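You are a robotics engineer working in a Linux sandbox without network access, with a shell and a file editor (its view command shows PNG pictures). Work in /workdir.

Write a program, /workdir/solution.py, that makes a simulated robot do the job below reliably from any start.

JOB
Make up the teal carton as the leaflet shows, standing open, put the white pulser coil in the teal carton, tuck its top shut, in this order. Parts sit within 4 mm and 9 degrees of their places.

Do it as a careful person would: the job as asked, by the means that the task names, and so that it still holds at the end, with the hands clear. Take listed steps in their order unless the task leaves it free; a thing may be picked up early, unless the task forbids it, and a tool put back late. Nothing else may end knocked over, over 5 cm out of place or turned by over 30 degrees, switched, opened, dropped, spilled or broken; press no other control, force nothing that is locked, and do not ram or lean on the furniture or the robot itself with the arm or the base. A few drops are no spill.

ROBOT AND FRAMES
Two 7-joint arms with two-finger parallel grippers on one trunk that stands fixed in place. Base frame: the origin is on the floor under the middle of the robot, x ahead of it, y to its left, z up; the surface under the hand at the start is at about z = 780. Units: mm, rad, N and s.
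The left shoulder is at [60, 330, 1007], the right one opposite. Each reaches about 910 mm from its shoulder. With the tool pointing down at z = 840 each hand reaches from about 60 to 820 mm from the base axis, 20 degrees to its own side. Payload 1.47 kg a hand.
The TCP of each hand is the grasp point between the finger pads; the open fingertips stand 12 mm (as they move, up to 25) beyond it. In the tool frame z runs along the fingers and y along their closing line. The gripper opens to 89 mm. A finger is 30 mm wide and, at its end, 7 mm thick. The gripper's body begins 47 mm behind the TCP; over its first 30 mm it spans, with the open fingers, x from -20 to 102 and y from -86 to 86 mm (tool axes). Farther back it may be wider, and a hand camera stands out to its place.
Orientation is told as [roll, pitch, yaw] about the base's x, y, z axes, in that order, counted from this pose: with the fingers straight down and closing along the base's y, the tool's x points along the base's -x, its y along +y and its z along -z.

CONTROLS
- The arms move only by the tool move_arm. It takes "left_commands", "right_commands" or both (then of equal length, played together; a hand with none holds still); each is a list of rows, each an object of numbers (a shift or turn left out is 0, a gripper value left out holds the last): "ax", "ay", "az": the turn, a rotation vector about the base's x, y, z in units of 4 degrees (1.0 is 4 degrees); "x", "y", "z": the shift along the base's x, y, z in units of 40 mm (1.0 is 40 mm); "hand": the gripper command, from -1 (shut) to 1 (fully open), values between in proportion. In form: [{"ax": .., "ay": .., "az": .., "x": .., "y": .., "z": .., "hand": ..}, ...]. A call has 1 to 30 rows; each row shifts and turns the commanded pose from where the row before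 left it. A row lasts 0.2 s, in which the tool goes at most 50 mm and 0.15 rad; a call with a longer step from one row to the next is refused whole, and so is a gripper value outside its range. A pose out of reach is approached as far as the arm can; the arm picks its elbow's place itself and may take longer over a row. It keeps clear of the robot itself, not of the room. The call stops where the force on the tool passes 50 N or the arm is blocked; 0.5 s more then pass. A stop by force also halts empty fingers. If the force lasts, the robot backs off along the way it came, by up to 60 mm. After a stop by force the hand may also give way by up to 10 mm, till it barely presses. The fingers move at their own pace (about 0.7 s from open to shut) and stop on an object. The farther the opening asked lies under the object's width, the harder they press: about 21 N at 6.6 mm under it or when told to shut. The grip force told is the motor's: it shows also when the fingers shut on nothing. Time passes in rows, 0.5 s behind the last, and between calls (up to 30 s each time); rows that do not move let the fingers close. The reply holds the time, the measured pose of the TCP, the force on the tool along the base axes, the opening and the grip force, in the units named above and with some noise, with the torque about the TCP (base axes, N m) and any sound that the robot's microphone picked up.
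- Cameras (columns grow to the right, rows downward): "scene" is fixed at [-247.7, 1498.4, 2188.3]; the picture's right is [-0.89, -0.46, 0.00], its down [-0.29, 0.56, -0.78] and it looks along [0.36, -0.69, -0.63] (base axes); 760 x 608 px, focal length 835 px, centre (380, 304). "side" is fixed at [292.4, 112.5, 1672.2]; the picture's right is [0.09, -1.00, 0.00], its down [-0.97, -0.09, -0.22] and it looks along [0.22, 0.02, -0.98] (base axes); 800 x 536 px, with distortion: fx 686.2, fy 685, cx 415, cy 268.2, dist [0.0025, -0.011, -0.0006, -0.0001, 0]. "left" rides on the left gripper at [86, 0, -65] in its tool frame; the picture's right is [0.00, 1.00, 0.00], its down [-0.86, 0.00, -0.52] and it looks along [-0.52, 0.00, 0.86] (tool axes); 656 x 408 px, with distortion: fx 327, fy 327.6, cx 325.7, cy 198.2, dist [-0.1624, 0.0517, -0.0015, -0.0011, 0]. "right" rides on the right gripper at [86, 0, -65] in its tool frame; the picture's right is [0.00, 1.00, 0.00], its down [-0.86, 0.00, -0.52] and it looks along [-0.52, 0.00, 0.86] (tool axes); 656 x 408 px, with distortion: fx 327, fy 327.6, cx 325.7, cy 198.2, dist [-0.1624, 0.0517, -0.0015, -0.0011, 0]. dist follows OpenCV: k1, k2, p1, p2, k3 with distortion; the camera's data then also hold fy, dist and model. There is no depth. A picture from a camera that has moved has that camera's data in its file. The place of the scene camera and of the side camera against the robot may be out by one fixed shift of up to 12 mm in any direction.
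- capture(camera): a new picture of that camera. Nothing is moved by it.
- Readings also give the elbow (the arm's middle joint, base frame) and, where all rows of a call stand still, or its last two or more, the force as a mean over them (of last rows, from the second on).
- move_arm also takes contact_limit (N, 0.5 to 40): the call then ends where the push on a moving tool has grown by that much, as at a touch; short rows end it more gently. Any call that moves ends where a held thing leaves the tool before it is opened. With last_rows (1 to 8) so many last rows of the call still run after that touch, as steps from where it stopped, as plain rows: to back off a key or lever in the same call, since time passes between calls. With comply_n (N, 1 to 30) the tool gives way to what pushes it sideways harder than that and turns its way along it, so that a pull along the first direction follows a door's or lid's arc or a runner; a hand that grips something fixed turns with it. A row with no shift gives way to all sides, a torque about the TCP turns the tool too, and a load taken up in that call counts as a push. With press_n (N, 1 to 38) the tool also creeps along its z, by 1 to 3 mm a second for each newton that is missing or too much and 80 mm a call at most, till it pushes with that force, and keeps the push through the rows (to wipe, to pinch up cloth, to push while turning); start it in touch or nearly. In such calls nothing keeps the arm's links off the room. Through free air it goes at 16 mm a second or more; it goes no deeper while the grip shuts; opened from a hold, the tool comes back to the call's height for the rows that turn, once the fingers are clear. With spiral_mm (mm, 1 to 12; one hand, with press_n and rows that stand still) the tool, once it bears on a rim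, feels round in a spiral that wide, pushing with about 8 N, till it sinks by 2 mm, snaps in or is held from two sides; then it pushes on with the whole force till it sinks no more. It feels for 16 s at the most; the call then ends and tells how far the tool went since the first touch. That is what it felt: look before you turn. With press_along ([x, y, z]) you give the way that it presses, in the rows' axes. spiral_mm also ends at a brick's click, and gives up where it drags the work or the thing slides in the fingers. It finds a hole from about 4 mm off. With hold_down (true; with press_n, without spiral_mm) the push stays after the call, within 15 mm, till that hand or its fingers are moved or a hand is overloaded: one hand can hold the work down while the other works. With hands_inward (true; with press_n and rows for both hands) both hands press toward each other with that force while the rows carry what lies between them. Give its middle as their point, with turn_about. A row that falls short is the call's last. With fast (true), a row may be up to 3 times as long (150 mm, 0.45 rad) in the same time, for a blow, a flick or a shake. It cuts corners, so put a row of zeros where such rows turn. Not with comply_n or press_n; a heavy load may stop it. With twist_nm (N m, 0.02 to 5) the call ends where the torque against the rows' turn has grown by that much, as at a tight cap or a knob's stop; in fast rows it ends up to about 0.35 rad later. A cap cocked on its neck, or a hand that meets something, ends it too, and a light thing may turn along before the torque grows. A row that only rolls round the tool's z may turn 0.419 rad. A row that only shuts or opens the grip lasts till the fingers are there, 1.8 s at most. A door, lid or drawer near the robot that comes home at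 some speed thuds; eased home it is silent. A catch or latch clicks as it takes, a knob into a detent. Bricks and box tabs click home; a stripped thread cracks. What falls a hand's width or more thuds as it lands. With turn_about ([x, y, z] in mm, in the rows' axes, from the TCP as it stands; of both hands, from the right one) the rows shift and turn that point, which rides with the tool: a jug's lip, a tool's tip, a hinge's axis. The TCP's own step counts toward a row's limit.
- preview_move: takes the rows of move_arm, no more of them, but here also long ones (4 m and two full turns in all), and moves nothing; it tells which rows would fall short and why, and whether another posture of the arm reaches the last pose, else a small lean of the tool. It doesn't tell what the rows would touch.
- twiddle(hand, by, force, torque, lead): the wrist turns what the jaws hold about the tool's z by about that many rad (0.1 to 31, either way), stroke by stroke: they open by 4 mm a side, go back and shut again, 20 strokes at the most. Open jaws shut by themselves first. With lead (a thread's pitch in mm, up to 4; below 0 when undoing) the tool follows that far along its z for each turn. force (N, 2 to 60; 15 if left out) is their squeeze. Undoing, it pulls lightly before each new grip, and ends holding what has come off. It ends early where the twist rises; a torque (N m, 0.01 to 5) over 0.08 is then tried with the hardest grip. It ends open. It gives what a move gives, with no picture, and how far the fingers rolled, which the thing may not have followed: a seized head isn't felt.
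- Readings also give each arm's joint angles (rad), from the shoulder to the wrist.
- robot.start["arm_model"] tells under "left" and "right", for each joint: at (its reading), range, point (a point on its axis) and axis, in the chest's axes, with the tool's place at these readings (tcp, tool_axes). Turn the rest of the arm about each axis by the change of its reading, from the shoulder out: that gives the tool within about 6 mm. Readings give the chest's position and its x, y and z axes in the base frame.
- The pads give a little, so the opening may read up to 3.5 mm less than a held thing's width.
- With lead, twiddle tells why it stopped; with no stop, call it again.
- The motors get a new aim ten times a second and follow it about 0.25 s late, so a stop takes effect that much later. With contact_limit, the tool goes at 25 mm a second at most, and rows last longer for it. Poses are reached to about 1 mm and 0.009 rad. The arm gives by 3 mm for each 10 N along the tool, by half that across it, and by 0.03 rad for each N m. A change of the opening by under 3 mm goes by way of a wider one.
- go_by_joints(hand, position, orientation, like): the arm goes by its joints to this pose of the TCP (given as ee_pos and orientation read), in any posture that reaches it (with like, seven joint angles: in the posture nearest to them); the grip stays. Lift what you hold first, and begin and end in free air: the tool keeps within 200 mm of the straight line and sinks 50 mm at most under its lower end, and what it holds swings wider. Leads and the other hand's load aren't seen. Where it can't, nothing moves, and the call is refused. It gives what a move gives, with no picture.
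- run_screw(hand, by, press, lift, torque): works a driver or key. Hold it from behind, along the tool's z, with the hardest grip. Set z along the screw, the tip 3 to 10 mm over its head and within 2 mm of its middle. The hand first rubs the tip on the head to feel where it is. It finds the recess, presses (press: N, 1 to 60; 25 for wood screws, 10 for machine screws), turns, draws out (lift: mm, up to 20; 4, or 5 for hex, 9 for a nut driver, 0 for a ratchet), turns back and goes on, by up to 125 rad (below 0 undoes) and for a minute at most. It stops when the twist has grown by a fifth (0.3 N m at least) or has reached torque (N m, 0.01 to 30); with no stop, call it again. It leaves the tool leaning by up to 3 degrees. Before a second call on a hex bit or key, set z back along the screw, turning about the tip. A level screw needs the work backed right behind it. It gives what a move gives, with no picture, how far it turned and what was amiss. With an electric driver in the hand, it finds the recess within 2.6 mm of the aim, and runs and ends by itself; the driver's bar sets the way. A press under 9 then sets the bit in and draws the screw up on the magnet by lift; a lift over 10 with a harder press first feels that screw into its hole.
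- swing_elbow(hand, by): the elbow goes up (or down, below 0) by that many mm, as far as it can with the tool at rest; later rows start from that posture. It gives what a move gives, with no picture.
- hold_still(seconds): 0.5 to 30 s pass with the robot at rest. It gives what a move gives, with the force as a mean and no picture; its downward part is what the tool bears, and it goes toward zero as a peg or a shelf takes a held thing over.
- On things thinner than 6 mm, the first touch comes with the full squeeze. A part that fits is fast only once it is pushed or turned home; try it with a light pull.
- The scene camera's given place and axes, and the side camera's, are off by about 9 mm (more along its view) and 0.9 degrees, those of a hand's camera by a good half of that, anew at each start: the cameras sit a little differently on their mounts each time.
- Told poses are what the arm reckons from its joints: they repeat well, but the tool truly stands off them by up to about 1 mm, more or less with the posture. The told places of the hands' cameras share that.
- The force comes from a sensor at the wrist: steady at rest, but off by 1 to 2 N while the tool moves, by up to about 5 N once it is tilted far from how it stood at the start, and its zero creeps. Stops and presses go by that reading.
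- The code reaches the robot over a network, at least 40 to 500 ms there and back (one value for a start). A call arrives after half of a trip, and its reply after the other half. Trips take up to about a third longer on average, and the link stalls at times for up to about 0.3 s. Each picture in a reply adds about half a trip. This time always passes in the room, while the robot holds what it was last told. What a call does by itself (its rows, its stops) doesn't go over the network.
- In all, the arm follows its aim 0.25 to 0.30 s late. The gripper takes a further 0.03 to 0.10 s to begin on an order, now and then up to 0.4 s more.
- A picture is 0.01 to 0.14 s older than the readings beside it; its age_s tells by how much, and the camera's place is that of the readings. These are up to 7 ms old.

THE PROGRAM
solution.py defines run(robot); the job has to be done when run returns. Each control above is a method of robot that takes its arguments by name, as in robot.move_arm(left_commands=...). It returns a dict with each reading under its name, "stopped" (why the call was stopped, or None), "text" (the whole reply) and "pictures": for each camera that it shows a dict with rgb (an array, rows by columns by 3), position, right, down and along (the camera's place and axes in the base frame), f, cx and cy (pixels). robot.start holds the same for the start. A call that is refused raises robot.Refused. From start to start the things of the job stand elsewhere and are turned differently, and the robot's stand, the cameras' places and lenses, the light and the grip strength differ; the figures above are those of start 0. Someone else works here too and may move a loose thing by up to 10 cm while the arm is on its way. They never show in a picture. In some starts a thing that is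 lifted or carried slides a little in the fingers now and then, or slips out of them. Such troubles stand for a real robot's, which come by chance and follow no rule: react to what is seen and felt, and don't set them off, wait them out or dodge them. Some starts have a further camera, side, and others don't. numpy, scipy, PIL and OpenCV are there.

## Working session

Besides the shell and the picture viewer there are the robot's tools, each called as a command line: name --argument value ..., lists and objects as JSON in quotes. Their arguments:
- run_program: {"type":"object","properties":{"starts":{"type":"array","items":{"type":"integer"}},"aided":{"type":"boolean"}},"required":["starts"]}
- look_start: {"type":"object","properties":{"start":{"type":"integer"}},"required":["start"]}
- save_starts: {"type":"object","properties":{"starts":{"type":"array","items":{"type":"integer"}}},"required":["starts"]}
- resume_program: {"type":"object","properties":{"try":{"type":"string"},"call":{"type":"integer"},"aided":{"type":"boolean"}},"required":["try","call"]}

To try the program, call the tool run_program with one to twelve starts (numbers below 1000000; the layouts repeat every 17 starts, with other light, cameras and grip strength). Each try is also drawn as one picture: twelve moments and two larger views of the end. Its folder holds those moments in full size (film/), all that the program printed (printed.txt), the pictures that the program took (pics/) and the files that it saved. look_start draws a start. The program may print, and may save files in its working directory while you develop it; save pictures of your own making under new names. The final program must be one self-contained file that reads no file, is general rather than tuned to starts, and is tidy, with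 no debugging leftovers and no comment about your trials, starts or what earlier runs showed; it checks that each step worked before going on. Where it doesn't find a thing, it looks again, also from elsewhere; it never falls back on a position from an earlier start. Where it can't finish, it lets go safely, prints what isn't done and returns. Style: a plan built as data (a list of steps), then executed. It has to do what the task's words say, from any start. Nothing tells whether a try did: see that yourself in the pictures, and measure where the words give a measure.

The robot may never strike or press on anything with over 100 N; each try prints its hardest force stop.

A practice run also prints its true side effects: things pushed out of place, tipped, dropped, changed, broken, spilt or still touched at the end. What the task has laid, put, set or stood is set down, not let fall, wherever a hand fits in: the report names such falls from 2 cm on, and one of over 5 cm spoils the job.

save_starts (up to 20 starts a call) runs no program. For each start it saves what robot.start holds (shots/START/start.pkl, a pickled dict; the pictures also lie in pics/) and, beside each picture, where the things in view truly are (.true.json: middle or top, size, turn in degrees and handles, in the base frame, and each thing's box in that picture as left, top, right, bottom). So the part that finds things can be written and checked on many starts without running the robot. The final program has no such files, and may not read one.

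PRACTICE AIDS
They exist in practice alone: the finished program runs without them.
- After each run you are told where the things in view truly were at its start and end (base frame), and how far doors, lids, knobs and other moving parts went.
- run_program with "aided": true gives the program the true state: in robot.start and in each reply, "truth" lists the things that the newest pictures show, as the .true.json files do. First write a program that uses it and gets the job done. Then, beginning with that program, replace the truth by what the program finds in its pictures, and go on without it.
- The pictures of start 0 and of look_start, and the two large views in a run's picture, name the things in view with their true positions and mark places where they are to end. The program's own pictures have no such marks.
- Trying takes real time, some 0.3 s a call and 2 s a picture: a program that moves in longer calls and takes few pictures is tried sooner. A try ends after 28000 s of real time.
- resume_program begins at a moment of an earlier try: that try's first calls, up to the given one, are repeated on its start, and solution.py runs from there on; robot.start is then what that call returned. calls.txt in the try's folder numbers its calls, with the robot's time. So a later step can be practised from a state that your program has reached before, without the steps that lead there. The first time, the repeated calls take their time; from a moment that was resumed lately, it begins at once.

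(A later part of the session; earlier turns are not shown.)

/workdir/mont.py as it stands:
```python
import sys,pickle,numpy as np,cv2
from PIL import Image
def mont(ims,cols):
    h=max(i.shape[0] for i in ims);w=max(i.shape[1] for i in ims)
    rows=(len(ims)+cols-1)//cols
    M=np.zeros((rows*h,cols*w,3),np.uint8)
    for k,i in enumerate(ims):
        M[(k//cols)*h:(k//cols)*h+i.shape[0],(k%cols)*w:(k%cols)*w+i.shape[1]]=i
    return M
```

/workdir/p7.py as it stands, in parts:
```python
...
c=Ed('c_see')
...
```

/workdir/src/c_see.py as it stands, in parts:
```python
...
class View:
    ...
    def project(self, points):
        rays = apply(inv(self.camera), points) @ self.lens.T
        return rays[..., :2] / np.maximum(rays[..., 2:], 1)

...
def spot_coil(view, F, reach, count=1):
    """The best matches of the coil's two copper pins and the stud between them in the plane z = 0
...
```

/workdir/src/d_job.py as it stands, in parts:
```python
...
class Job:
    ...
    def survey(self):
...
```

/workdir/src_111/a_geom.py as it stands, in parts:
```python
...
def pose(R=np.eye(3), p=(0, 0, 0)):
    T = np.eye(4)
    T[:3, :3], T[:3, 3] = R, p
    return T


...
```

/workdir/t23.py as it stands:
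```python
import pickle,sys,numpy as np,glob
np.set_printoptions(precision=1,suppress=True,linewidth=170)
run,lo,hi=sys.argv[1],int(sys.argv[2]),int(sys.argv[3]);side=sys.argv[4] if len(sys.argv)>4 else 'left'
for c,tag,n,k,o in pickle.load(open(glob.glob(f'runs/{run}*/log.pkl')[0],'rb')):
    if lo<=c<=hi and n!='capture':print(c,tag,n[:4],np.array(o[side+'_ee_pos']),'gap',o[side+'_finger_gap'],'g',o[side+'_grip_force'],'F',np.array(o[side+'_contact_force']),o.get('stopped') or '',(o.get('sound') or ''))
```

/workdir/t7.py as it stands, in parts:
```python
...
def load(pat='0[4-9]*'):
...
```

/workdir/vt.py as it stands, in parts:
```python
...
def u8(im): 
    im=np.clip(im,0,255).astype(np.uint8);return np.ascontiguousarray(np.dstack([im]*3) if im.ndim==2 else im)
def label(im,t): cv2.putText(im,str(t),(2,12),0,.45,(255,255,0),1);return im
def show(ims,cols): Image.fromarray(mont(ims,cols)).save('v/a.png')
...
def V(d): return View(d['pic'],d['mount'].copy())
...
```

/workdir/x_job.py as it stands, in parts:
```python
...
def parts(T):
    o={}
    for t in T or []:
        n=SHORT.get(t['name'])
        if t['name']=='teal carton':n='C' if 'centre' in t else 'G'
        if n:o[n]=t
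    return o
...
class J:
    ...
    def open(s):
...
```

run_program --starts '[82,83,84,85,86,87,88,89]' --aided true

```text
start 82: the program ran to its end; ended at 473 s after 247 calls; force stops 0; side effects: none; picture: runs/114_start82/film.png
truly, at the start (base frame, mm): white pulser coil middle [573.0, -77.0, 790.0], turned 130.0 degrees; teal carton top [600.0, 33.0, 819.0], turned -166.0 degrees; back box flap middle [565.0, -344.0, 915.0], turned to -18.0 degrees (shut 90.0, open -18.0); left box flap middle [456.0, -430.0, 912.0], turned to -18.0 degrees (shut 90.0, open -18.0); sealed carton middle [495.0, -383.0, 850.0], turned 0.0 degrees; sealed carton middle [542.0, -383.0, 850.0], turned 0.0 degrees; top tuck middle [536.0, 113.0, 802.0], turned to 0.0 degrees (shut 90.0, open 0.0); sealed carton middle [495.0, -430.0, 850.0], turned 0.0 degrees; top lid middle [542.0, 86.0, 802.0], turned to 0.0 degrees (shut 90.0, open 0.0); sealed carton middle [588.0, -383.0, 850.0], turned 0.0 degrees; sealed carton middle [542.0, -430.0, 850.0], turned 0.0 degrees; carton panel middle [553.0, 43.0, 802.0], turned to 6.0 degrees (shut 0.0, open 90.0); sealed carton middle [495.0, -476.0, 850.0], turned 0.0 degrees; top far-side dust flap middle [587.0, 84.0, 800.0], turned to 0.0 degrees (shut 90.0, open 0.0); sealed carton middle [635.0, -383.0, 850.0], turned 0.0 degrees; sealed carton middle [588.0, -430.0, 850.0], turned 0.0 degrees
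truly, at the end (base frame, mm): teal carton middle [465.0, -41.0, 803.0], turned -77.0 degrees; white pulser coil middle [486.0, -34.0, 792.0], turned 101.0 degrees; teal carton top [487.0, -36.0, 783.0], turned -77.0 degrees; top far-side dust flap middle [485.0, -24.0, 825.0], turned to 89.3 degrees (shut 90.0, open 0.0); top lid middle [486.0, -35.0, 826.0], turned to 90.0 degrees (shut 90.0, open 0.0); carton panel middle [481.0, -14.0, 803.0], turned to 90.9 degrees (shut 0.0, open 90.0); top label-side dust flap middle [488.0, -47.0, 825.0], turned to 91.1 degrees (shut 90.0, open 0.0); top tuck middle [467.0, -40.0, 819.0], turned to 100.3 degrees (shut 90.0, open 0.0); carton panel middle [508.0, -30.0, 803.0], turned to 90.9 degrees (shut 0.0, open 90.0); blank rest middle [578.0, 48.0, 789.0], turned -76.0 degrees; side panel middle [492.0, -57.0, 803.0], turned to 90.9 degrees (shut 0.0, open 90.0); bottom far-side dust flap middle [483.0, -25.0, 781.0], turned to 89.3 degrees (shut 90.0, open 0.0); bottom tuck middle [506.0, -31.0, 787.0], turned to 102.6 degrees (shut 90.0, open 0.0); bottom lid middle [487.0, -36.0, 780.0], turned to 90.0 degrees (shut 90.0, open 0.0); bottom label-side dust flap middle [490.0, -46.0, 781.0], turned to 89.3 degrees (shut 90.0, open 0.0); carton leaflet middle [744.0, -58.0, 913.0], turned -92.0 degrees
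truly, parts that move: back box flap turns from 90 (shut) to -18 (open) degrees: -18 at the start, -18 to -18 on the way, -18 at the end; left box flap turns from 90 (shut) to -18 (open) degrees: -18 at the start, -18 to -18 on the way, -18 at the end; top tuck turns from 90 (shut) to 0 (open) degrees: 0 at the start, 0 to 100.3 on the way, 100.3 at the end; top lid turns from 90 (shut) to 0 (open) degrees: 0 at the start, -88.3 to 90 on the way, 90 at the end; carton panel turns from 0 (shut) to 90 (open) degrees: 6 at the start, 6 to 6 on the way, 6 at the end; top far-side dust flap turns from 90 (shut) to 0 (open) degrees: 0 at the start, 0 to 97.1 on the way, 89.3 at the end; front box flap turns from 90 (shut) to -18 (open) degrees: -18 at the start, -18 to -18 on the way, -18 at the end; right box flap turns from 90 (shut) to -18 (open) degrees: -18 at the start, -18 to -18 on the way, -18 at the end
1 survey: spot [485. -34.] 14 mount [-0.1  0.7  3.5]
45 lift_carton: refit 0.60 k3 S68 tilt-0 [0,0,0,0,1,0]
95 tuckb: lid-26(-27) [63/55/85/83 84(85) 86(88) 95(97) 102(103) 64.1/102.6] lid90(90) > 90.0/102.6/89.3/91.7
149 widen: seen [-60.   66.9] -59/68/8/-36
179 put_coil: [-0.1  1.2] -2.0
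187 centre_coil: [-0.1  1.2] -2.0 seen [-0.   2.2] -1.0
213 tuckt: lid-72(-58) [61/69/85/84 84(82) 88(86) 99(98) 99(98) 102(100) 65.0/100.3] lid90(90) > 90.0/100.3/89.3/91.1
240 finish: lid91(90)
The coil is in the carton, and the carton is shut.
calls 247 t 473

start 83: the program ran to its end; ended at 386 s after 228 calls; force stops 0; side effects: none; picture: runs/114_start83/film.png
truly, at the start (base frame, mm): white pulser coil middle [536.0, -62.0, 790.0], turned -153.0 degrees; teal carton top [548.0, 51.0, 819.0], turned 171.0 degrees; back box flap middle [565.0, -294.0, 915.0], turned to -18.0 degrees (shut 90.0, open -18.0); top tuck middle [519.0, 150.0, 802.0], turned to 0.0 degrees (shut 90.0, open 0.0); left box flap middle [456.0, -380.0, 912.0], turned to -18.0 degrees (shut 90.0, open -18.0); top lid middle [515.0, 122.0, 802.0], turned to 0.0 degrees (shut 90.0, open 0.0); bottom label-side dust flap middle [502.0, 47.0, 799.0], turned to -0.0 degrees (shut 90.0, open 0.0); bottom tuck middle [540.0, 0.0, 796.0], turned to -0.0 degrees (shut 90.0, open 0.0); sealed carton middle [495.0, -333.0, 850.0], turned 0.0 degrees; carton panel middle [508.0, 78.0, 802.0], turned to 6.0 degrees (shut 0.0, open 90.0); bottom lid middle [544.0, 28.0, 796.0], turned to -0.0 degrees (shut 90.0, open 0.0); top far-side dust flap middle [555.0, 104.0, 800.0], turned to 0.0 degrees (shut 90.0, open 0.0); bottom far-side dust flap middle [547.0, 40.0, 799.0], turned to 0.0 degrees (shut 90.0, open 0.0); sealed carton middle [542.0, -333.0, 850.0], turned 0.0 degrees; carton panel middle [551.0, 72.0, 800.0], turned to 6.0 degrees (shut 0.0, open 90.0); blank rest middle [532.0, 75.0, 789.0], turned -99.0 degrees
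truly, at the end (base frame, mm): teal carton middle [452.0, 154.0, 803.0], turned -68.0 degrees; white pulser coil middle [475.0, 164.0, 792.0], turned 110.0 degrees; teal carton top [473.0, 163.0, 783.0], turned -68.0 degrees; top far-side dust flap middle [470.0, 174.0, 825.0], turned to 89.3 degrees (shut 90.0, open 0.0); top lid middle [472.0, 164.0, 826.0], turned to 90.0 degrees (shut 90.0, open 0.0); carton panel middle [464.0, 184.0, 803.0], turned to 91.9 degrees (shut 0.0, open 90.0); top label-side dust flap middle [475.0, 152.0, 825.0], turned to 93.4 degrees (shut 90.0, open 0.0); top tuck middle [454.0, 157.0, 819.0], turned to 100.1 degrees (shut 90.0, open 0.0); carton panel middle [493.0, 172.0, 803.0], turned to 91.9 degrees (shut 0.0, open 90.0); side panel middle [481.0, 142.0, 803.0], turned to 91.9 degrees (shut 0.0, open 90.0); bottom far-side dust flap middle [468.0, 173.0, 781.0], turned to 89.4 degrees (shut 90.0, open 0.0); bottom tuck middle [492.0, 170.0, 787.0], turned to 99.7 degrees (shut 90.0, open 0.0); bottom lid middle [473.0, 163.0, 780.0], turned to 90.0 degrees (shut 90.0, open 0.0); bottom label-side dust flap middle [478.0, 153.0, 781.0], turned to 89.4 degrees (shut 90.0, open 0.0); blank rest middle [533.0, 74.0, 789.0], turned -99.0 degrees; carton leaflet middle [747.0, -30.0, 913.0], turned -92.0 degrees
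truly, parts that move: back box flap turns from 90 (shut) to -18 (open) degrees: -18 at the start, -18 to -18 on the way, -18 at the end; top tuck turns from 90 (shut) to 0 (open) degrees: 0 at the start, 0 to 100.1 on the way, 100.1 at the end; left box flap turns from 90 (shut) to -18 (open) degrees: -18 at the start, -18 to -18 on the way, -18 at the end; top lid turns from 90 (shut) to 0 (open) degrees: 0 at the start, -92.1 to 90 on the way, 90 at the end; bottom label-side dust flap turns from 90 (shut) to 0 (open) degrees: -0 at the start, -0 to 92.4 on the way, 89.4 at the end; bottom tuck turns from 90 (shut) to 0 (open) degrees: -0 at the start, -0 to 99.7 on the way, 99.7 at the end; carton panel turns from 0 (shut) to 90 (open) degrees: 6 at the start, 6 to 6 on the way, 6 at the end; bottom lid turns from 90 (shut) to 0 (open) degrees: -0 at the start, -60.3 to 90 on the way, 90 at the end
1 survey: spot [473. 164.] 23 mount [ 0.6  4.9 -1.8]
80 tuckb: lid-26(-27) [62/54/85/85 86(86) 86(86) 100(100) 60.5/99.7] lid90(90) > 90.0/99.7/89.3/92.4
132 widen: seen [-87   0] -62/56/0/-36
162 put_coil: [-1.9  0.7] -2.0
170 centre_coil: [-1.9  0.7] -2.0 seen [-1.4  0.6] -0.0
196 tuckt: lid-72(-61) [62/67/86/87 82(83) 84(83) 92(91) 100(100) 62.9/100.1] lid90(90) > 90.0/100.1/89.3/93.4
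221 finish: lid90(90)
The coil is in the carton, and the carton is shut.
calls 228 t 386

start 84: the program ran to its end; ended at 536 s after 317 calls; force stops 0; side effects: none; picture: runs/114_start84/film.png
truly, at the start (base frame, mm): white pulser coil middle [517.0, -164.0, 790.0], turned -111.0 degrees; teal carton top [557.0, 48.0, 819.0], turned -168.0 degrees; top tuck middle [495.0, 130.0, 802.0], turned to 0.0 degrees (shut 90.0, open 0.0); top lid middle [501.0, 103.0, 802.0], turned to 0.0 degrees (shut 90.0, open 0.0); carton panel middle [510.0, 59.0, 802.0], turned to 6.0 degrees (shut 0.0, open 90.0); top far-side dust flap middle [545.0, 100.0, 800.0], turned to 0.0 degrees (shut 90.0, open 0.0); carton panel middle [553.0, 68.0, 800.0], turned to 6.0 degrees (shut 0.0, open 90.0); bottom label-side dust flap middle [515.0, 27.0, 799.0], turned to -0.0 degrees (shut 90.0, open 0.0); blank rest middle [534.0, 64.0, 789.0], turned -78.0 degrees; back box flap middle [565.0, -294.0, 915.0], turned to -18.0 degrees (shut 90.0, open -18.0); bottom far-side dust flap middle [561.0, 37.0, 799.0], turned to 0.0 degrees (shut 90.0, open 0.0); bottom lid middle [562.0, 25.0, 796.0], turned to -0.0 degrees (shut 90.0, open 0.0); left box flap middle [456.0, -380.0, 912.0], turned to -18.0 degrees (shut 90.0, open -18.0); bottom tuck middle [568.0, -2.0, 796.0], turned to -0.0 degrees (shut 90.0, open 0.0); sealed carton middle [495.0, -333.0, 850.0], turned 0.0 degrees; sealed carton middle [542.0, -333.0, 850.0], turned 0.0 degrees
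truly, at the end (base frame, mm): teal carton middle [464.0, 145.0, 803.0], turned -74.0 degrees; white pulser coil middle [486.0, 151.0, 792.0], turned -75.0 degrees; teal carton top [485.0, 151.0, 783.0], turned -74.0 degrees; top far-side dust flap middle [483.0, 162.0, 825.0], turned to 89.3 degrees (shut 90.0, open 0.0); carton panel middle [479.0, 172.0, 803.0], turned to 88.7 degrees (shut 0.0, open 90.0); top lid middle [485.0, 150.0, 826.0], turned to 90.0 degrees (shut 90.0, open 0.0); top tuck middle [466.0, 145.0, 819.0], turned to 101.1 degrees (shut 90.0, open 0.0); carton panel middle [507.0, 157.0, 803.0], turned to 88.7 degrees (shut 0.0, open 90.0); bottom far-side dust flap middle [481.0, 161.0, 781.0], turned to 89.3 degrees (shut 90.0, open 0.0); side panel middle [491.0, 129.0, 803.0], turned to 88.7 degrees (shut 0.0, open 90.0); bottom tuck middle [504.0, 157.0, 787.0], turned to 101.7 degrees (shut 90.0, open 0.0); bottom lid middle [485.0, 151.0, 780.0], turned to 90.0 degrees (shut 90.0, open 0.0); bottom label-side dust flap middle [490.0, 141.0, 781.0], turned to 89.4 degrees (shut 90.0, open 0.0); blank rest middle [535.0, 64.0, 789.0], turned -78.0 degrees; carton leaflet middle [739.0, -7.0, 913.0], turned -92.0 degrees; back box flap middle [565.0, -294.0, 915.0], turned to -18.0 degrees (shut 90.0, open -18.0)
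truly, parts that move: top tuck turns from 90 (shut) to 0 (open) degrees: 0 at the start, 0 to 101.1 on the way, 101.1 at the end; top lid turns from 90 (shut) to 0 (open) degrees: 0 at the start, -95 to 90 on the way, 90 at the end; carton panel turns from 0 (shut) to 90 (open) degrees: 6 at the start, 6 to 6 on the way, 6 at the end; top far-side dust flap turns from 90 (shut) to 0 (open) degrees: 0 at the start, 0 to 95 on the way, 89.3 at the end; carton panel turns from 0 (shut) to 90 (open) degrees: 6 at the start, 6 to 6 on the way, 6 at the end; bottom label-side dust flap turns from 90 (shut) to 0 (open) degrees: -0 at the start, -0 to 95.3 on the way, 89.4 at the end; back box flap turns from 90 (shut) to -18 (open) degrees: -18 at the start, -18 to -18 on the way, -18 at the end; bottom far-side dust flap turns from 90 (shut) to 0 (open) degrees: 0 at the start, 0 to 89.4 on the way, 89.3 at the end
1 survey: spot [485. 152.] 14 mount [-1.5  1.3 -6.3]
80 tuckb: lid-27(-28) [66/63/86/88 81(82) 81(83) 97(97) 98(97) 98(98) 102(102) 66.0/101.7] lid90(90) > 90.0/101.7/89.3/95.3
138 widen: seen [-87   0] -63/48/0/-38
stand the carton: the left hand has lost its load
154 find_carton: short [461. 218. 983.] 54 [  6. -23.  -7.] [ 0.7  1.1  0.4  0.4 -0.1  1.8  0.7] locate 0.69 k0 S91 tilt10 [0,-1,1,0,0,0]
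210 lay_back: saw -87/0 true -55/48
221 widen: seen [-87   0] -67/48/0/-34
251 put_coil: [ 0.6 -0.4] -1.0
259 centre_coil: [ 0.6 -0.4] -1.0 seen [-0.1  0.2] -0.0
285 tuckt: lid-72(-66) [59/55/84/84 82(83) 84(86) 94(96) 100(101) 62.7/101.1] lid90(90) > 90.0/101.1/89.3/-
310 finish: lid90(90)
The coil is in the carton, and the carton is shut.
calls 317 t 536

start 85: the program ran to its end; ended at 332 s after 230 calls; force stops 0; side effects: none; picture: runs/114_start85/film.png
truly, at the start (base frame, mm): white pulser coil middle [490.0, 47.0, 790.0], turned -53.0 degrees; teal carton top [603.0, 192.0, 819.0], turned -167.0 degrees; back box flap middle [565.0, -144.0, 915.0], turned to -18.0 degrees (shut 90.0, open -18.0); left box flap middle [456.0, -230.0, 912.0], turned to -18.0 degrees (shut 90.0, open -18.0); sealed carton middle [495.0, -183.0, 850.0], turned 0.0 degrees; sealed carton middle [542.0, -183.0, 850.0], turned 0.0 degrees; sealed carton middle [495.0, -230.0, 850.0], turned 0.0 degrees; sealed carton middle [588.0, -183.0, 850.0], turned 0.0 degrees; sealed carton middle [542.0, -230.0, 850.0], turned 0.0 degrees; sealed carton middle [588.0, -230.0, 850.0], turned 0.0 degrees; sealed carton middle [495.0, -276.0, 850.0], turned 0.0 degrees; sealed carton middle [635.0, -183.0, 850.0], turned 0.0 degrees; sealed carton middle [542.0, -276.0, 850.0], turned 0.0 degrees; full outer box middle [565.0, -230.0, 830.0], turned 0.0 degrees; front box flap middle [565.0, -316.0, 915.0], turned to -18.0 degrees (shut 90.0, open -18.0); right box flap middle [674.0, -230.0, 912.0], turned to -18.0 degrees (shut 90.0, open -18.0)
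truly, at the end (base frame, mm): teal carton middle [450.0, 139.0, 803.0], turned -78.0 degrees; white pulser coil middle [472.0, 144.0, 792.0], turned -74.0 degrees; teal carton top [472.0, 144.0, 783.0], turned -78.0 degrees; top far-side dust flap middle [471.0, 156.0, 825.0], turned to 89.3 degrees (shut 90.0, open 0.0); top lid middle [471.0, 145.0, 826.0], turned to 90.0 degrees (shut 90.0, open 0.0); top label-side dust flap middle [473.0, 133.0, 825.0], turned to 91.2 degrees (shut 90.0, open 0.0); carton panel middle [467.0, 166.0, 803.0], turned to 91.6 degrees (shut 0.0, open 90.0); top tuck middle [452.0, 141.0, 819.0], turned to 102.3 degrees (shut 90.0, open 0.0); carton panel middle [493.0, 150.0, 803.0], turned to 91.6 degrees (shut 0.0, open 90.0); side panel middle [477.0, 122.0, 803.0], turned to 91.6 degrees (shut 0.0, open 90.0); bottom far-side dust flap middle [468.0, 155.0, 781.0], turned to 89.3 degrees (shut 90.0, open 0.0); bottom tuck middle [492.0, 148.0, 787.0], turned to 99.9 degrees (shut 90.0, open 0.0); bottom lid middle [472.0, 144.0, 780.0], turned to 90.0 degrees (shut 90.0, open 0.0); bottom label-side dust flap middle [475.0, 134.0, 781.0], turned to 89.4 degrees (shut 90.0, open 0.0); blank rest middle [581.0, 208.0, 789.0], turned -77.0 degrees; carton leaflet middle [743.0, 130.0, 913.0], turned -89.0 degrees
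truly, parts that move: back box flap turns from 90 (shut) to -18 (open) degrees: -18 at the start, -18 to -18 on the way, -18 at the end; left box flap turns from 90 (shut) to -18 (open) degrees: -18 at the start, -18 to -18 on the way, -18 at the end; front box flap turns from 90 (shut) to -18 (open) degrees: -18 at the start, -18 to -18 on the way, -18 at the end; right box flap turns from 90 (shut) to -18 (open) degrees: -18 at the start, -18 to -18 on the way, -18 at the end; bottom label-side dust flap turns from 90 (shut) to 0 (open) degrees: -0 at the start, -0 to 91.2 on the way, 89.4 at the end; carton panel turns from 0 (shut) to 90 (open) degrees: 6 at the start, 6 to 6 on the way, 6 at the end; side panel turns from 0 (shut) to 90 (open) degrees: 6 at the start, 6 to 91.6 on the way, 91.6 at the end; bottom far-side dust flap turns from 90 (shut) to 0 (open) degrees: 0 at the start, 0 to 89.4 on the way, 89.3 at the end
1 survey: spot [473. 146.] 14 mount [-0.7  2.6  6.6]
41 lift_carton: refit 0.53 k0 S90 tilt-0 [0,-1,-1,1,2,0]
80 tuckb: lid-25(-25) [64/43/86/84 79(80) 80(80) 98(100) 98(100) 100(100) 61.8/100.1] lid90(90) > 90.0/100.1/89.3/91.2
136 widen: seen [-61.8  60.9] -60/61/0/-35
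166 put_coil: [ 0.4 -1. ] 3.0
174 centre_coil: [ 0.4 -1. ] 3.0 seen [ 1.1 -0.6] 5.0
200 tuckt: lid-72(-59) [60/65/86/80 86(84) 86(86) 103(103) 59.7/102.9] lid90(90) > 90.0/102.3/89.3/91.2
223 finish: lid90(90)
The coil is in the carton, and the carton is shut.
calls 230 t 332

start 86: the program ran to its end; ended at 505 s after 267 calls; force stops 0; side effects: none; picture: runs/114_start86/film.png
truly, at the start (base frame, mm): white pulser coil middle [534.0, -44.0, 790.0], turned 138.0 degrees; teal carton top [547.0, 56.0, 819.0], turned -180.0 degrees; back box flap middle [565.0, -344.0, 915.0], turned to -18.0 degrees (shut 90.0, open -18.0); top tuck middle [503.0, 149.0, 802.0], turned to 0.0 degrees (shut 90.0, open 0.0); bottom tuck middle [548.0, 5.0, 796.0], turned to -0.0 degrees (shut 90.0, open 0.0); top lid middle [503.0, 121.0, 802.0], turned to 0.0 degrees (shut 90.0, open 0.0); bottom label-side dust flap middle [502.0, 44.0, 799.0], turned to -0.0 degrees (shut 90.0, open 0.0); bottom lid middle [547.0, 32.0, 796.0], turned to -0.0 degrees (shut 90.0, open 0.0); bottom far-side dust flap middle [549.0, 44.0, 799.0], turned to 0.0 degrees (shut 90.0, open 0.0); carton panel middle [503.0, 76.0, 802.0], turned to 6.0 degrees (shut 0.0, open 90.0); side panel middle [503.0, 76.0, 799.0], turned to 6.0 degrees (shut 0.0, open 90.0); top far-side dust flap middle [546.0, 109.0, 800.0], turned to 0.0 degrees (shut 90.0, open 0.0); carton panel middle [547.0, 77.0, 800.0], turned to 6.0 degrees (shut 0.0, open 90.0); sealed carton middle [495.0, -383.0, 850.0], turned 0.0 degrees; carton leaflet middle [733.0, -79.0, 913.0], turned -88.0 degrees; blank rest middle [528.0, 77.0, 789.0], turned -90.0 degrees
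truly, at the end (base frame, mm): teal carton middle [475.0, -166.0, 803.0], turned -67.0 degrees; white pulser coil middle [497.0, -158.0, 792.0], turned 115.0 degrees; teal carton top [496.0, -157.0, 783.0], turned -67.0 degrees; top far-side dust flap middle [492.0, -146.0, 825.0], turned to 89.3 degrees (shut 90.0, open 0.0); carton panel middle [487.0, -136.0, 803.0], turned to 89.9 degrees (shut 0.0, open 90.0); top lid middle [496.0, -157.0, 826.0], turned to 90.0 degrees (shut 90.0, open 0.0); top tuck middle [477.0, -165.0, 819.0], turned to 100.8 degrees (shut 90.0, open 0.0); blank rest middle [528.0, 77.0, 789.0], turned -90.0 degrees; carton panel middle [516.0, -148.0, 803.0], turned to 89.9 degrees (shut 0.0, open 90.0); bottom far-side dust flap middle [490.0, -147.0, 781.0], turned to 89.3 degrees (shut 90.0, open 0.0); side panel middle [504.0, -178.0, 803.0], turned to 89.9 degrees (shut 0.0, open 90.0); bottom tuck middle [514.0, -149.0, 787.0], turned to 104.6 degrees (shut 90.0, open 0.0); bottom lid middle [496.0, -157.0, 780.0], turned to 90.0 degrees (shut 90.0, open 0.0); back box flap middle [565.0, -344.0, 915.0], turned to -18.0 degrees (shut 90.0, open -18.0); bottom label-side dust flap middle [501.0, -167.0, 781.0], turned to 89.4 degrees (shut 90.0, open 0.0); sealed carton middle [495.0, -383.0, 850.0], turned 0.0 degrees
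truly, parts that move: back box flap turns from 90 (shut) to -18 (open) degrees: -18 at the start, -18 to -18 on the way, -18 at the end; top tuck turns from 90 (shut) to 0 (open) degrees: 0 at the start, 0 to 100.8 on the way, 100.8 at the end; bottom tuck turns from 90 (shut) to 0 (open) degrees: -0 at the start, -0 to 111.7 on the way, 104.6 at the end; top lid turns from 90 (shut) to 0 (open) degrees: 0 at the start, -86.9 to 90 on the way, 90 at the end; bottom label-side dust flap turns from 90 (shut) to 0 (open) degrees: -0 at the start, -0 to 90.9 on the way, 89.4 at the end; bottom lid turns from 90 (shut) to 0 (open) degrees: -0 at the start, -73.8 to 90 on the way, 90 at the end; bottom far-side dust flap turns from 90 (shut) to 0 (open) degrees: 0 at the start, 0 to 89.4 on the way, 89.3 at the end; carton panel turns from 0 (shut) to 90 (open) degrees: 6 at the start, 6 to 6 on the way, 6 at the end
1 survey: spot [ 497. -154.] 23 mount [-1.2 -2.6  4.4]
65 creaseb: saw -23/16 true -28/45
crease the bottom tuck: the tuck is not creased
91 tuckb: q0.54 [ 1 -1  0  0  1  0] lid-31(-33) [60/66/85/85 92(93) 94(93) 98(98) 98(98) 112(112) 58.6/111.7]
tuck the bottom shut: the tuck does not point at the slot
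117 tuckb: lid-45(-47) [63/56/85/85 88(89) 90(91) 104(105) 60.9/104.6] lid90(90) > 90.0/104.6/89.3/90.9
140 turn_over: M0.32@143
169 widen: seen [-60.5  52.8] -58/52/0/-34
199 put_coil: [-0.  -1.6] 2.0
207 centre_coil: [-0.  -1.6] 2.0 seen [ 0.1 -0.2] 4.0
233 tuckt: lid-72(-57) [58/54/84/82 70(70) 76(80) 99(97) 98(97) 102(101) 62.8/100.8] lid90(90) > 90.0/100.8/89.3/-
260 finish: lid91(90)
The coil is in the carton, and the carton is shut.
calls 267 t 504

start 87: the program ran to its end; ended at 507 s after 313 calls; force stops 0; side effects: none; picture: runs/114_start87/film.png
truly, at the start (base frame, mm): white pulser coil middle [539.0, -125.0, 790.0], turned 17.0 degrees; teal carton top [524.0, 102.0, 819.0], turned 158.0 degrees; back box flap middle [565.0, -244.0, 915.0], turned to -18.0 degrees (shut 90.0, open -18.0); left box flap middle [456.0, -330.0, 912.0], turned to -18.0 degrees (shut 90.0, open -18.0); top lid middle [508.0, 179.0, 802.0], turned to 0.0 degrees (shut 90.0, open 0.0); top tuck middle [518.0, 204.0, 802.0], turned to 0.0 degrees (shut 90.0, open 0.0); carton panel middle [491.0, 137.0, 802.0], turned to 6.0 degrees (shut 0.0, open 90.0); sealed carton middle [495.0, -283.0, 850.0], turned 0.0 degrees; side panel middle [491.0, 137.0, 799.0], turned to 6.0 degrees (shut 0.0, open 90.0); bottom label-side dust flap middle [478.0, 108.0, 799.0], turned to -0.0 degrees (shut 90.0, open 0.0); top far-side dust flap middle [543.0, 151.0, 800.0], turned to 0.0 degrees (shut 90.0, open 0.0); bottom tuck middle [505.0, 54.0, 796.0], turned to -0.0 degrees (shut 90.0, open 0.0); carton panel middle [532.0, 121.0, 800.0], turned to 6.0 degrees (shut 0.0, open 90.0); sealed carton middle [542.0, -283.0, 850.0], turned 0.0 degrees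; blank rest middle [514.0, 128.0, 789.0], turned -112.0 degrees; bottom far-side dust flap middle [521.0, 91.0, 799.0], turned to 0.0 degrees (shut 90.0, open 0.0)
truly, at the end (base frame, mm): teal carton middle [506.0, 15.0, 803.0], turned -75.0 degrees; white pulser coil middle [528.0, 21.0, 792.0], turned -71.0 degrees; teal carton top [527.0, 21.0, 783.0], turned -75.0 degrees; blank rest middle [521.0, 117.0, 789.0], turned -103.0 degrees; top far-side dust flap middle [526.0, 32.0, 825.0], turned to 89.3 degrees (shut 90.0, open 0.0); top lid middle [528.0, 20.0, 826.0], turned to 90.0 degrees (shut 90.0, open 0.0); carton panel middle [522.0, 42.0, 803.0], turned to 89.2 degrees (shut 0.0, open 90.0); top tuck middle [508.0, 15.0, 819.0], turned to 100.7 degrees (shut 90.0, open 0.0); carton panel middle [549.0, 26.0, 803.0], turned to 89.2 degrees (shut 0.0, open 90.0); side panel middle [533.0, -1.0, 803.0], turned to 89.2 degrees (shut 0.0, open 90.0); bottom far-side dust flap middle [523.0, 31.0, 781.0], turned to 89.3 degrees (shut 90.0, open 0.0); bottom tuck middle [547.0, 26.0, 787.0], turned to 102.9 degrees (shut 90.0, open 0.0); bottom lid middle [527.0, 21.0, 780.0], turned to 90.0 degrees (shut 90.0, open 0.0); bottom label-side dust flap middle [532.0, 10.0, 781.0], turned to 89.4 degrees (shut 90.0, open 0.0); carton leaflet middle [735.0, -29.0, 913.0], turned -90.0 degrees; back box flap middle [565.0, -244.0, 915.0], turned to -18.0 degrees (shut 90.0, open -18.0)
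truly, parts that move: back box flap turns from 90 (shut) to -18 (open) degrees: -18 at the start, -18 to -18 on the way, -18 at the end; left box flap turns from 90 (shut) to -18 (open) degrees: -18 at the start, -18 to -18 on the way, -18 at the end; top lid turns from 90 (shut) to 0 (open) degrees: 0 at the start, -91.6 to 90 on the way, 90 at the end; top tuck turns from 90 (shut) to 0 (open) degrees: 0 at the start, 0 to 100.7 on the way, 100.7 at the end; carton panel turns from 0 (shut) to 90 (open) degrees: 6 at the start, 6 to 6 on the way, 6 at the end; side panel turns from 0 (shut) to 90 (open) degrees: 6 at the start, 6 to 104.9 on the way, 89.2 at the end; bottom label-side dust flap turns from 90 (shut) to 0 (open) degrees: -0 at the start, -0 to 89.8 on the way, 89.4 at the end; top far-side dust flap turns from 90 (shut) to 0 (open) degrees: 0 at the start, 0 to 93.6 on the way, 89.3 at the end
1 survey: spot [527.  20.] 14 mount [3.2 0.  1.5]
41 lift_carton: refit 0.59 k0 S105 tilt-0 [-1,0,-1,0,1,0]
80 tuckb: lid-29(-29) [66/55/86/90 82(81) 88(87) 96(97) 96(97) 104(103) 65.5/102.9] lid90(90) > 90.0/102.9/89.3/89.8
136 widen: seen [-60.6  60.5] -60/63/0/-40
stand the carton: the left hand has lost its load
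152 find_carton: locate 0.65 k0 S91 tilt10 [1,-1,0,0,0,-1]
171 lift_carton: short [575.  17. 893.] -77 [-3. -2.  7.] [ 0.4  1.2  0.3  0.4 -0.1  2.  -0.7]
219 widen: seen [-64.7  61.7] -63/63/0/-38
249 put_coil: [-1.6  0.1] 4.0
257 centre_coil: [-1.6  0.1] 4.0 seen [-1.2  0.7] 3.0
283 tuckt: lid-72(-62) [60/64/84/80 88(88) 88(88) 102(101) 59.2/100.7] lid89(90) > 90.0/100.7/89.3/-
306 finish: lid89(90)
The coil is in the carton, and the carton is shut.
calls 313 t 507

start 88: the program ran to its end; ended at 333 s after 226 calls; force stops 0; side effects: none; picture: runs/114_start88/film.png
truly, at the start (base frame, mm): white pulser coil middle [549.0, -71.0, 790.0], turned -19.0 degrees; teal carton top [588.0, 74.0, 819.0], turned -153.0 degrees; back box flap middle [565.0, -244.0, 915.0], turned to -18.0 degrees (shut 90.0, open -18.0); left box flap middle [456.0, -330.0, 912.0], turned to -18.0 degrees (shut 90.0, open -18.0); sealed carton middle [495.0, -283.0, 850.0], turned 0.0 degrees; sealed carton middle [542.0, -283.0, 850.0], turned 0.0 degrees; sealed carton middle [495.0, -330.0, 850.0], turned 0.0 degrees; sealed carton middle [588.0, -283.0, 850.0], turned 0.0 degrees; sealed carton middle [542.0, -330.0, 850.0], turned 0.0 degrees; top tuck middle [507.0, 137.0, 802.0], turned to 0.0 degrees (shut 90.0, open 0.0); sealed carton middle [588.0, -330.0, 850.0], turned 0.0 degrees; sealed carton middle [635.0, -283.0, 850.0], turned 0.0 degrees; sealed carton middle [495.0, -376.0, 850.0], turned 0.0 degrees; top lid middle [520.0, 113.0, 802.0], turned to 0.0 degrees (shut 90.0, open 0.0); sealed carton middle [542.0, -376.0, 850.0], turned 0.0 degrees; full outer box middle [565.0, -330.0, 830.0], turned 0.0 degrees
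truly, at the end (base frame, mm): teal carton middle [454.0, 145.0, 803.0], turned -75.0 degrees; white pulser coil middle [477.0, 151.0, 792.0], turned -78.0 degrees; teal carton top [476.0, 151.0, 783.0], turned -75.0 degrees; top far-side dust flap middle [474.0, 161.0, 825.0], turned to 89.3 degrees (shut 90.0, open 0.0); top lid middle [476.0, 150.0, 826.0], turned to 90.0 degrees (shut 90.0, open 0.0); carton panel middle [470.0, 172.0, 803.0], turned to 88.0 degrees (shut 0.0, open 90.0); top tuck middle [457.0, 144.0, 819.0], turned to 101.2 degrees (shut 90.0, open 0.0); carton panel middle [498.0, 156.0, 803.0], turned to 88.0 degrees (shut 0.0, open 90.0); side panel middle [482.0, 129.0, 803.0], turned to 88.0 degrees (shut 0.0, open 90.0); bottom far-side dust flap middle [472.0, 161.0, 781.0], turned to 89.3 degrees (shut 90.0, open 0.0); bottom tuck middle [495.0, 156.0, 787.0], turned to 102.8 degrees (shut 90.0, open 0.0); bottom lid middle [476.0, 151.0, 780.0], turned to 90.0 degrees (shut 90.0, open 0.0); bottom label-side dust flap middle [480.0, 140.0, 781.0], turned to 89.4 degrees (shut 90.0, open 0.0); blank rest middle [562.0, 84.0, 789.0], turned -63.0 degrees; carton leaflet middle [744.0, 32.0, 913.0], turned -91.0 degrees; back box flap middle [565.0, -244.0, 915.0], turned to -18.0 degrees (shut 90.0, open -18.0)
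truly, parts that move: back box flap turns from 90 (shut) to -18 (open) degrees: -18 at the start, -18 to -18 on the way, -18 at the end; left box flap turns from 90 (shut) to -18 (open) degrees: -18 at the start, -18 to -18 on the way, -18 at the end; top tuck turns from 90 (shut) to 0 (open) degrees: 0 at the start, 0 to 101.2 on the way, 101.2 at the end; top lid turns from 90 (shut) to 0 (open) degrees: 0 at the start, -90.5 to 90 on the way, 90 at the end; front box flap turns from 90 (shut) to -18 (open) degrees: -18 at the start, -18 to -18 on the way, -18 at the end; right box flap turns from 90 (shut) to -18 (open) degrees: -18 at the start, -18 to -18 on the way, -18 at the end; carton panel turns from 0 (shut) to 90 (open) degrees: 6 at the start, 6 to 6 on the way, 6 at the end; bottom label-side dust flap turns from 90 (shut) to 0 (open) degrees: -0 at the start, -0 to 91.5 on the way, 89.4 at the end
1 survey: spot [479. 152.] 14 mount [ 3.9 -0.4  1.5]
80 tuckb: lid-27(-27) [66/37/86/92 90(90) 90(90) 101(103) 63.5/102.8] lid91(90) > 90.0/102.8/89.3/91.5
132 widen: seen [-60.6  59.7] -59/60/0/-36
162 put_coil: [0.5 0.1] -3.0
170 centre_coil: [0.5 0.1] -3.0 seen [0.3 1.1] -4.0
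196 tuckt: lid-72(-59) [62/65/84/84 86(84) 84(84) 102(101) 60.5/101.2] lid89(90) > 90.0/101.2/89.3/-
219 finish: lid88(90)
The coil is in the carton, and the carton is shut.
calls 226 t 332

start 89: the program ran to its end; ended at 527 s after 336 calls; force stops 0; side effects: none; picture: runs/114_start89/film.png
truly, at the start (base frame, mm): white pulser coil middle [533.0, 124.0, 790.0], turned 102.0 degrees; teal carton top [558.0, 196.0, 819.0], turned 175.0 degrees; back box flap middle [565.0, -144.0, 915.0], turned to -18.0 degrees (shut 90.0, open -18.0); sealed carton middle [542.0, -183.0, 850.0], turned 0.0 degrees; left box flap middle [456.0, -230.0, 912.0], turned to -18.0 degrees (shut 90.0, open -18.0); sealed carton middle [495.0, -183.0, 850.0], turned 0.0 degrees; sealed carton middle [588.0, -183.0, 850.0], turned 0.0 degrees; sealed carton middle [635.0, -183.0, 850.0], turned 0.0 degrees; sealed carton middle [542.0, -230.0, 850.0], turned 0.0 degrees; right box flap middle [674.0, -230.0, 912.0], turned to -18.0 degrees (shut 90.0, open -18.0); sealed carton middle [495.0, -230.0, 850.0], turned 0.0 degrees; sealed carton middle [588.0, -230.0, 850.0], turned 0.0 degrees; bottom tuck middle [554.0, 145.0, 796.0], turned to -0.0 degrees (shut 90.0, open 0.0); sealed carton middle [635.0, -230.0, 850.0], turned 0.0 degrees; full outer box middle [565.0, -230.0, 830.0], turned 0.0 degrees; bottom lid middle [556.0, 172.0, 796.0], turned to -0.0 degrees (shut 90.0, open 0.0)
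truly, at the end (base frame, mm): teal carton middle [464.0, 29.0, 803.0], turned -68.0 degrees; white pulser coil middle [484.0, 38.0, 792.0], turned -65.0 degrees; teal carton top [484.0, 37.0, 783.0], turned -68.0 degrees; top far-side dust flap middle [481.0, 47.0, 825.0], turned to 89.3 degrees (shut 90.0, open 0.0); top lid middle [485.0, 36.0, 826.0], turned to 90.0 degrees (shut 90.0, open 0.0); carton panel middle [476.0, 57.0, 803.0], turned to 88.3 degrees (shut 0.0, open 90.0); top tuck middle [467.0, 29.0, 819.0], turned to 102.5 degrees (shut 90.0, open 0.0); blank rest middle [542.0, 219.0, 789.0], turned -95.0 degrees; carton panel middle [506.0, 45.0, 803.0], turned to 88.3 degrees (shut 0.0, open 90.0); side panel middle [493.0, 16.0, 803.0], turned to 88.3 degrees (shut 0.0, open 90.0); bottom far-side dust flap middle [479.0, 46.0, 781.0], turned to 89.4 degrees (shut 90.0, open 0.0); bottom tuck middle [503.0, 45.0, 787.0], turned to 102.0 degrees (shut 90.0, open 0.0); bottom lid middle [484.0, 37.0, 780.0], turned to 90.0 degrees (shut 90.0, open 0.0); back box flap middle [565.0, -144.0, 915.0], turned to -18.0 degrees (shut 90.0, open -18.0); bottom label-side dust flap middle [490.0, 27.0, 781.0], turned to 89.3 degrees (shut 90.0, open 0.0); sealed carton middle [495.0, -183.0, 850.0], turned 0.0 degrees
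truly, parts that move: back box flap turns from 90 (shut) to -18 (open) degrees: -18 at the start, -18 to -18 on the way, -18 at the end; left box flap turns from 90 (shut) to -18 (open) degrees: -18 at the start, -18 to -18 on the way, -18 at the end; right box flap turns from 90 (shut) to -18 (open) degrees: -18 at the start, -18 to -18 on the way, -18 at the end; bottom tuck turns from 90 (shut) to 0 (open) degrees: -0 at the start, -0 to 102 on the way, 102 at the end; bottom lid turns from 90 (shut) to 0 (open) degrees: -0 at the start, -54.1 to 90 on the way, 90 at the end; front box flap turns from 90 (shut) to -18 (open) degrees: -18 at the start, -18 to -18 on the way, -18 at the end; bottom label-side dust flap turns from 90 (shut) to 0 (open) degrees: -0 at the start, -0 to 93.5 on the way, 89.3 at the end; carton panel turns from 0 (shut) to 90 (open) degrees: 6 at the start, 6 to 6 on the way, 6 at the end
survey the table: the coil is not in sight
survey the table: the coil is not in sight
survey the table: the coil is not in sight
89 survey: spot [485.  38.] 23 mount [-2.1 -0.9  7.5]
145 square: q0.63 [ 0 -4 -2  1  0  0]
175 tuckb: lid-28(-27) [59/51/84/79 77(79) 80(81) 98(99) 98(99) 102(102) 60.8/102.0] lid92(90) > 90.0/102.0/89.3/93.4
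231 widen: seen [-59.7  56.4] -58/58/0/-35
253 pick_coil: coil err [-0.9  1.8]
261 put_coil: [-0.7  2.4] 2.0
269 centre_coil: <stopped in row 9 (right hand): the force on the tool changed> [0.1 1.1] 2.0 seen [0.1 1.6] 2.0
306 tuckt: lid-72(-57) [61/58/84/83 90(89) 89(91) 102(103) 61.2/102.6] lid90(90) > 90.0/102.5/89.3/-
329 finish: lid91(90)
The coil is in the carton, and the carton is shut.
calls 336 t 527
```

```bash
cd /workdir && cp -r src src_114; python3 t23.py 114_start84 148 153 | cut -c1-190; python3 t23.py 114_start87 146 151 | cut -c1-190; python3 t23.py 114_start86 141 145 right | cut -c1-150; ls runs/114_start89 | grep -E "survey" | tr '\n' ' '; python3 - <<'EOF'
from vt import *
ims=[]
for f in sorted(glob.glob('runs/114_start89/d_*survey.pkl')):
    d=pickle.load(open(f,'rb'));v=V(d);p=parts(d['truth']);c=np.array([533,124,799.])
    if 'coil' in p:c=np.array(p['coil']['centre'])+(0,0,9)
    m=v.project(c).round().astype(int);h=45
    if not(0<m[0]<v.size[0] and 0<m[1]<v.size[1]):continue
    s=spot_coil(v,pose(p=c),15)[0][0]
    im=cv2.copyMakeBorder(u8(v.rgb),h,h,h,h,0);ims.append(label(cv2.resize(im[m[1]:m[1]+2*h,m[0]:m[0]+2*h],None,fx=1.7,fy=1.7,interpolation=cv2.INTER_CUBIC),f"{f[-15:-11]} {s:.2f} {c[0]:.0f},{c[1]:.0f}"))
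show(ims[:16]+ims[-8:],8)
EOF
```

```text
148 widen move [513.3  56.2 956.6] gap 45.6 g 27.7 F [ 0.1  0.  -0.8]  
149 widen move [513.3  56.2 956.7] gap 45.6 g 27.1 F [0.2 0.2 0. ]  
150 stand move [513.3  56.2 956.6] gap 45.6 g 27.2 F [ 0.1  0.5 -0.2]  
151 stand move [477.1 181.  854.8] gap 44.0 g 1.5 F [ 0.1  0.3 -0.1]  
152 stand move [478.1 181.2 850. ] gap 37.7 g 0.1 F [ 0.2  0.2 -0.3] stopped in row 3 (left hand): the held thing left the tool; the commanded pose is now the measured one 
153 stand move [477.9 181.1 850.1] gap 61.6 g 0.1 F [ 0.4  0.3 -0.2]  
146 widen move [520.2  49.3 956. ] gap 45.6 g 21.8 F [1.  1.  0.4]  
147 widen move [520.2  49.2 955.9] gap 45.6 g 21.4 F [0.8 0.9 0.1]  
148 stand move [520.2  49.3 955.9] gap 45.6 g 21.9 F [0.9 1.  0.3]  
149 stand move [519.   49.5 853.9] gap 45.6 g 21.5 F [ 0.4  1.2 -0.2]  
150 stand move [519.9  49.4 825.2] gap 37.6 g 0.0 F [ 1.1  1.  -0.4] stopped in row 8 (left hand): the held thing left the tool; the commanded pose is now the measured one 
151 stand move [519.6  49.3 825. ] gap 61.6 g 0.0 F [0.8 0.8 0.4]  
141 turn_over move [ 521.5 -155.9 1066.7] gap 59.6 g 0.0 F [-1.  -0.5  0.2]  
142 turn_over move [ 521.9 -156.   984.9] gap 59.6 g 0.0 F [-0.6 -0.1 -0.1]  
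143 turn_over move [ 521.7 -155.7  985.7] gap 45.6 g 10.3 F [-2.3  2.1  0.5]  
144 turn_over move [ 521.8 -156.   985.2] gap 45.6 g 10.2 F [-1.  0.  0.]  
145 turn_over move [ 528.7 -172.5  984.3] gap 45.6 g 10.6 F [-1.1 -0.1 -0.1]  
d_0004_survey.pkl d_0006_survey.pkl d_0008_survey.pkl d_0013_survey.pkl d_0015_survey.pkl d_0020_survey.pkl d_0022_survey.pkl d_0024_survey.pkl d_0026_survey.pkl d_0032_survey.pkl d_0034_survey.pkl d_0036_survey.pkl d_0041_survey.pkl d_0043_survey.pkl d_0048_survey.pkl d_0050_survey.pkl d_0052_survey.pkl d_0054_survey.pkl d_0056_survey.pkl d_0062_survey.pkl d_0064_survey.pkl d_0066_survey.pkl d_0071_survey.pkl d_0073_survey.pkl d_0075_survey.pkl d_0080_survey.pkl d_0082_survey.pkl d_0084_survey.pkl d_0086_survey.pkl d_0092_survey.pkl d_0094_survey.pkl d_0096_survey.pkl d_0101_survey.pkl d_0103_survey.pkl d_0108_survey.pkl d_0110_survey.pkl d_0112_survey.pkl state_0001_survey.pkl state_0029_survey.pkl state_0059_survey.pkl state_0089_survey.pkl 
```

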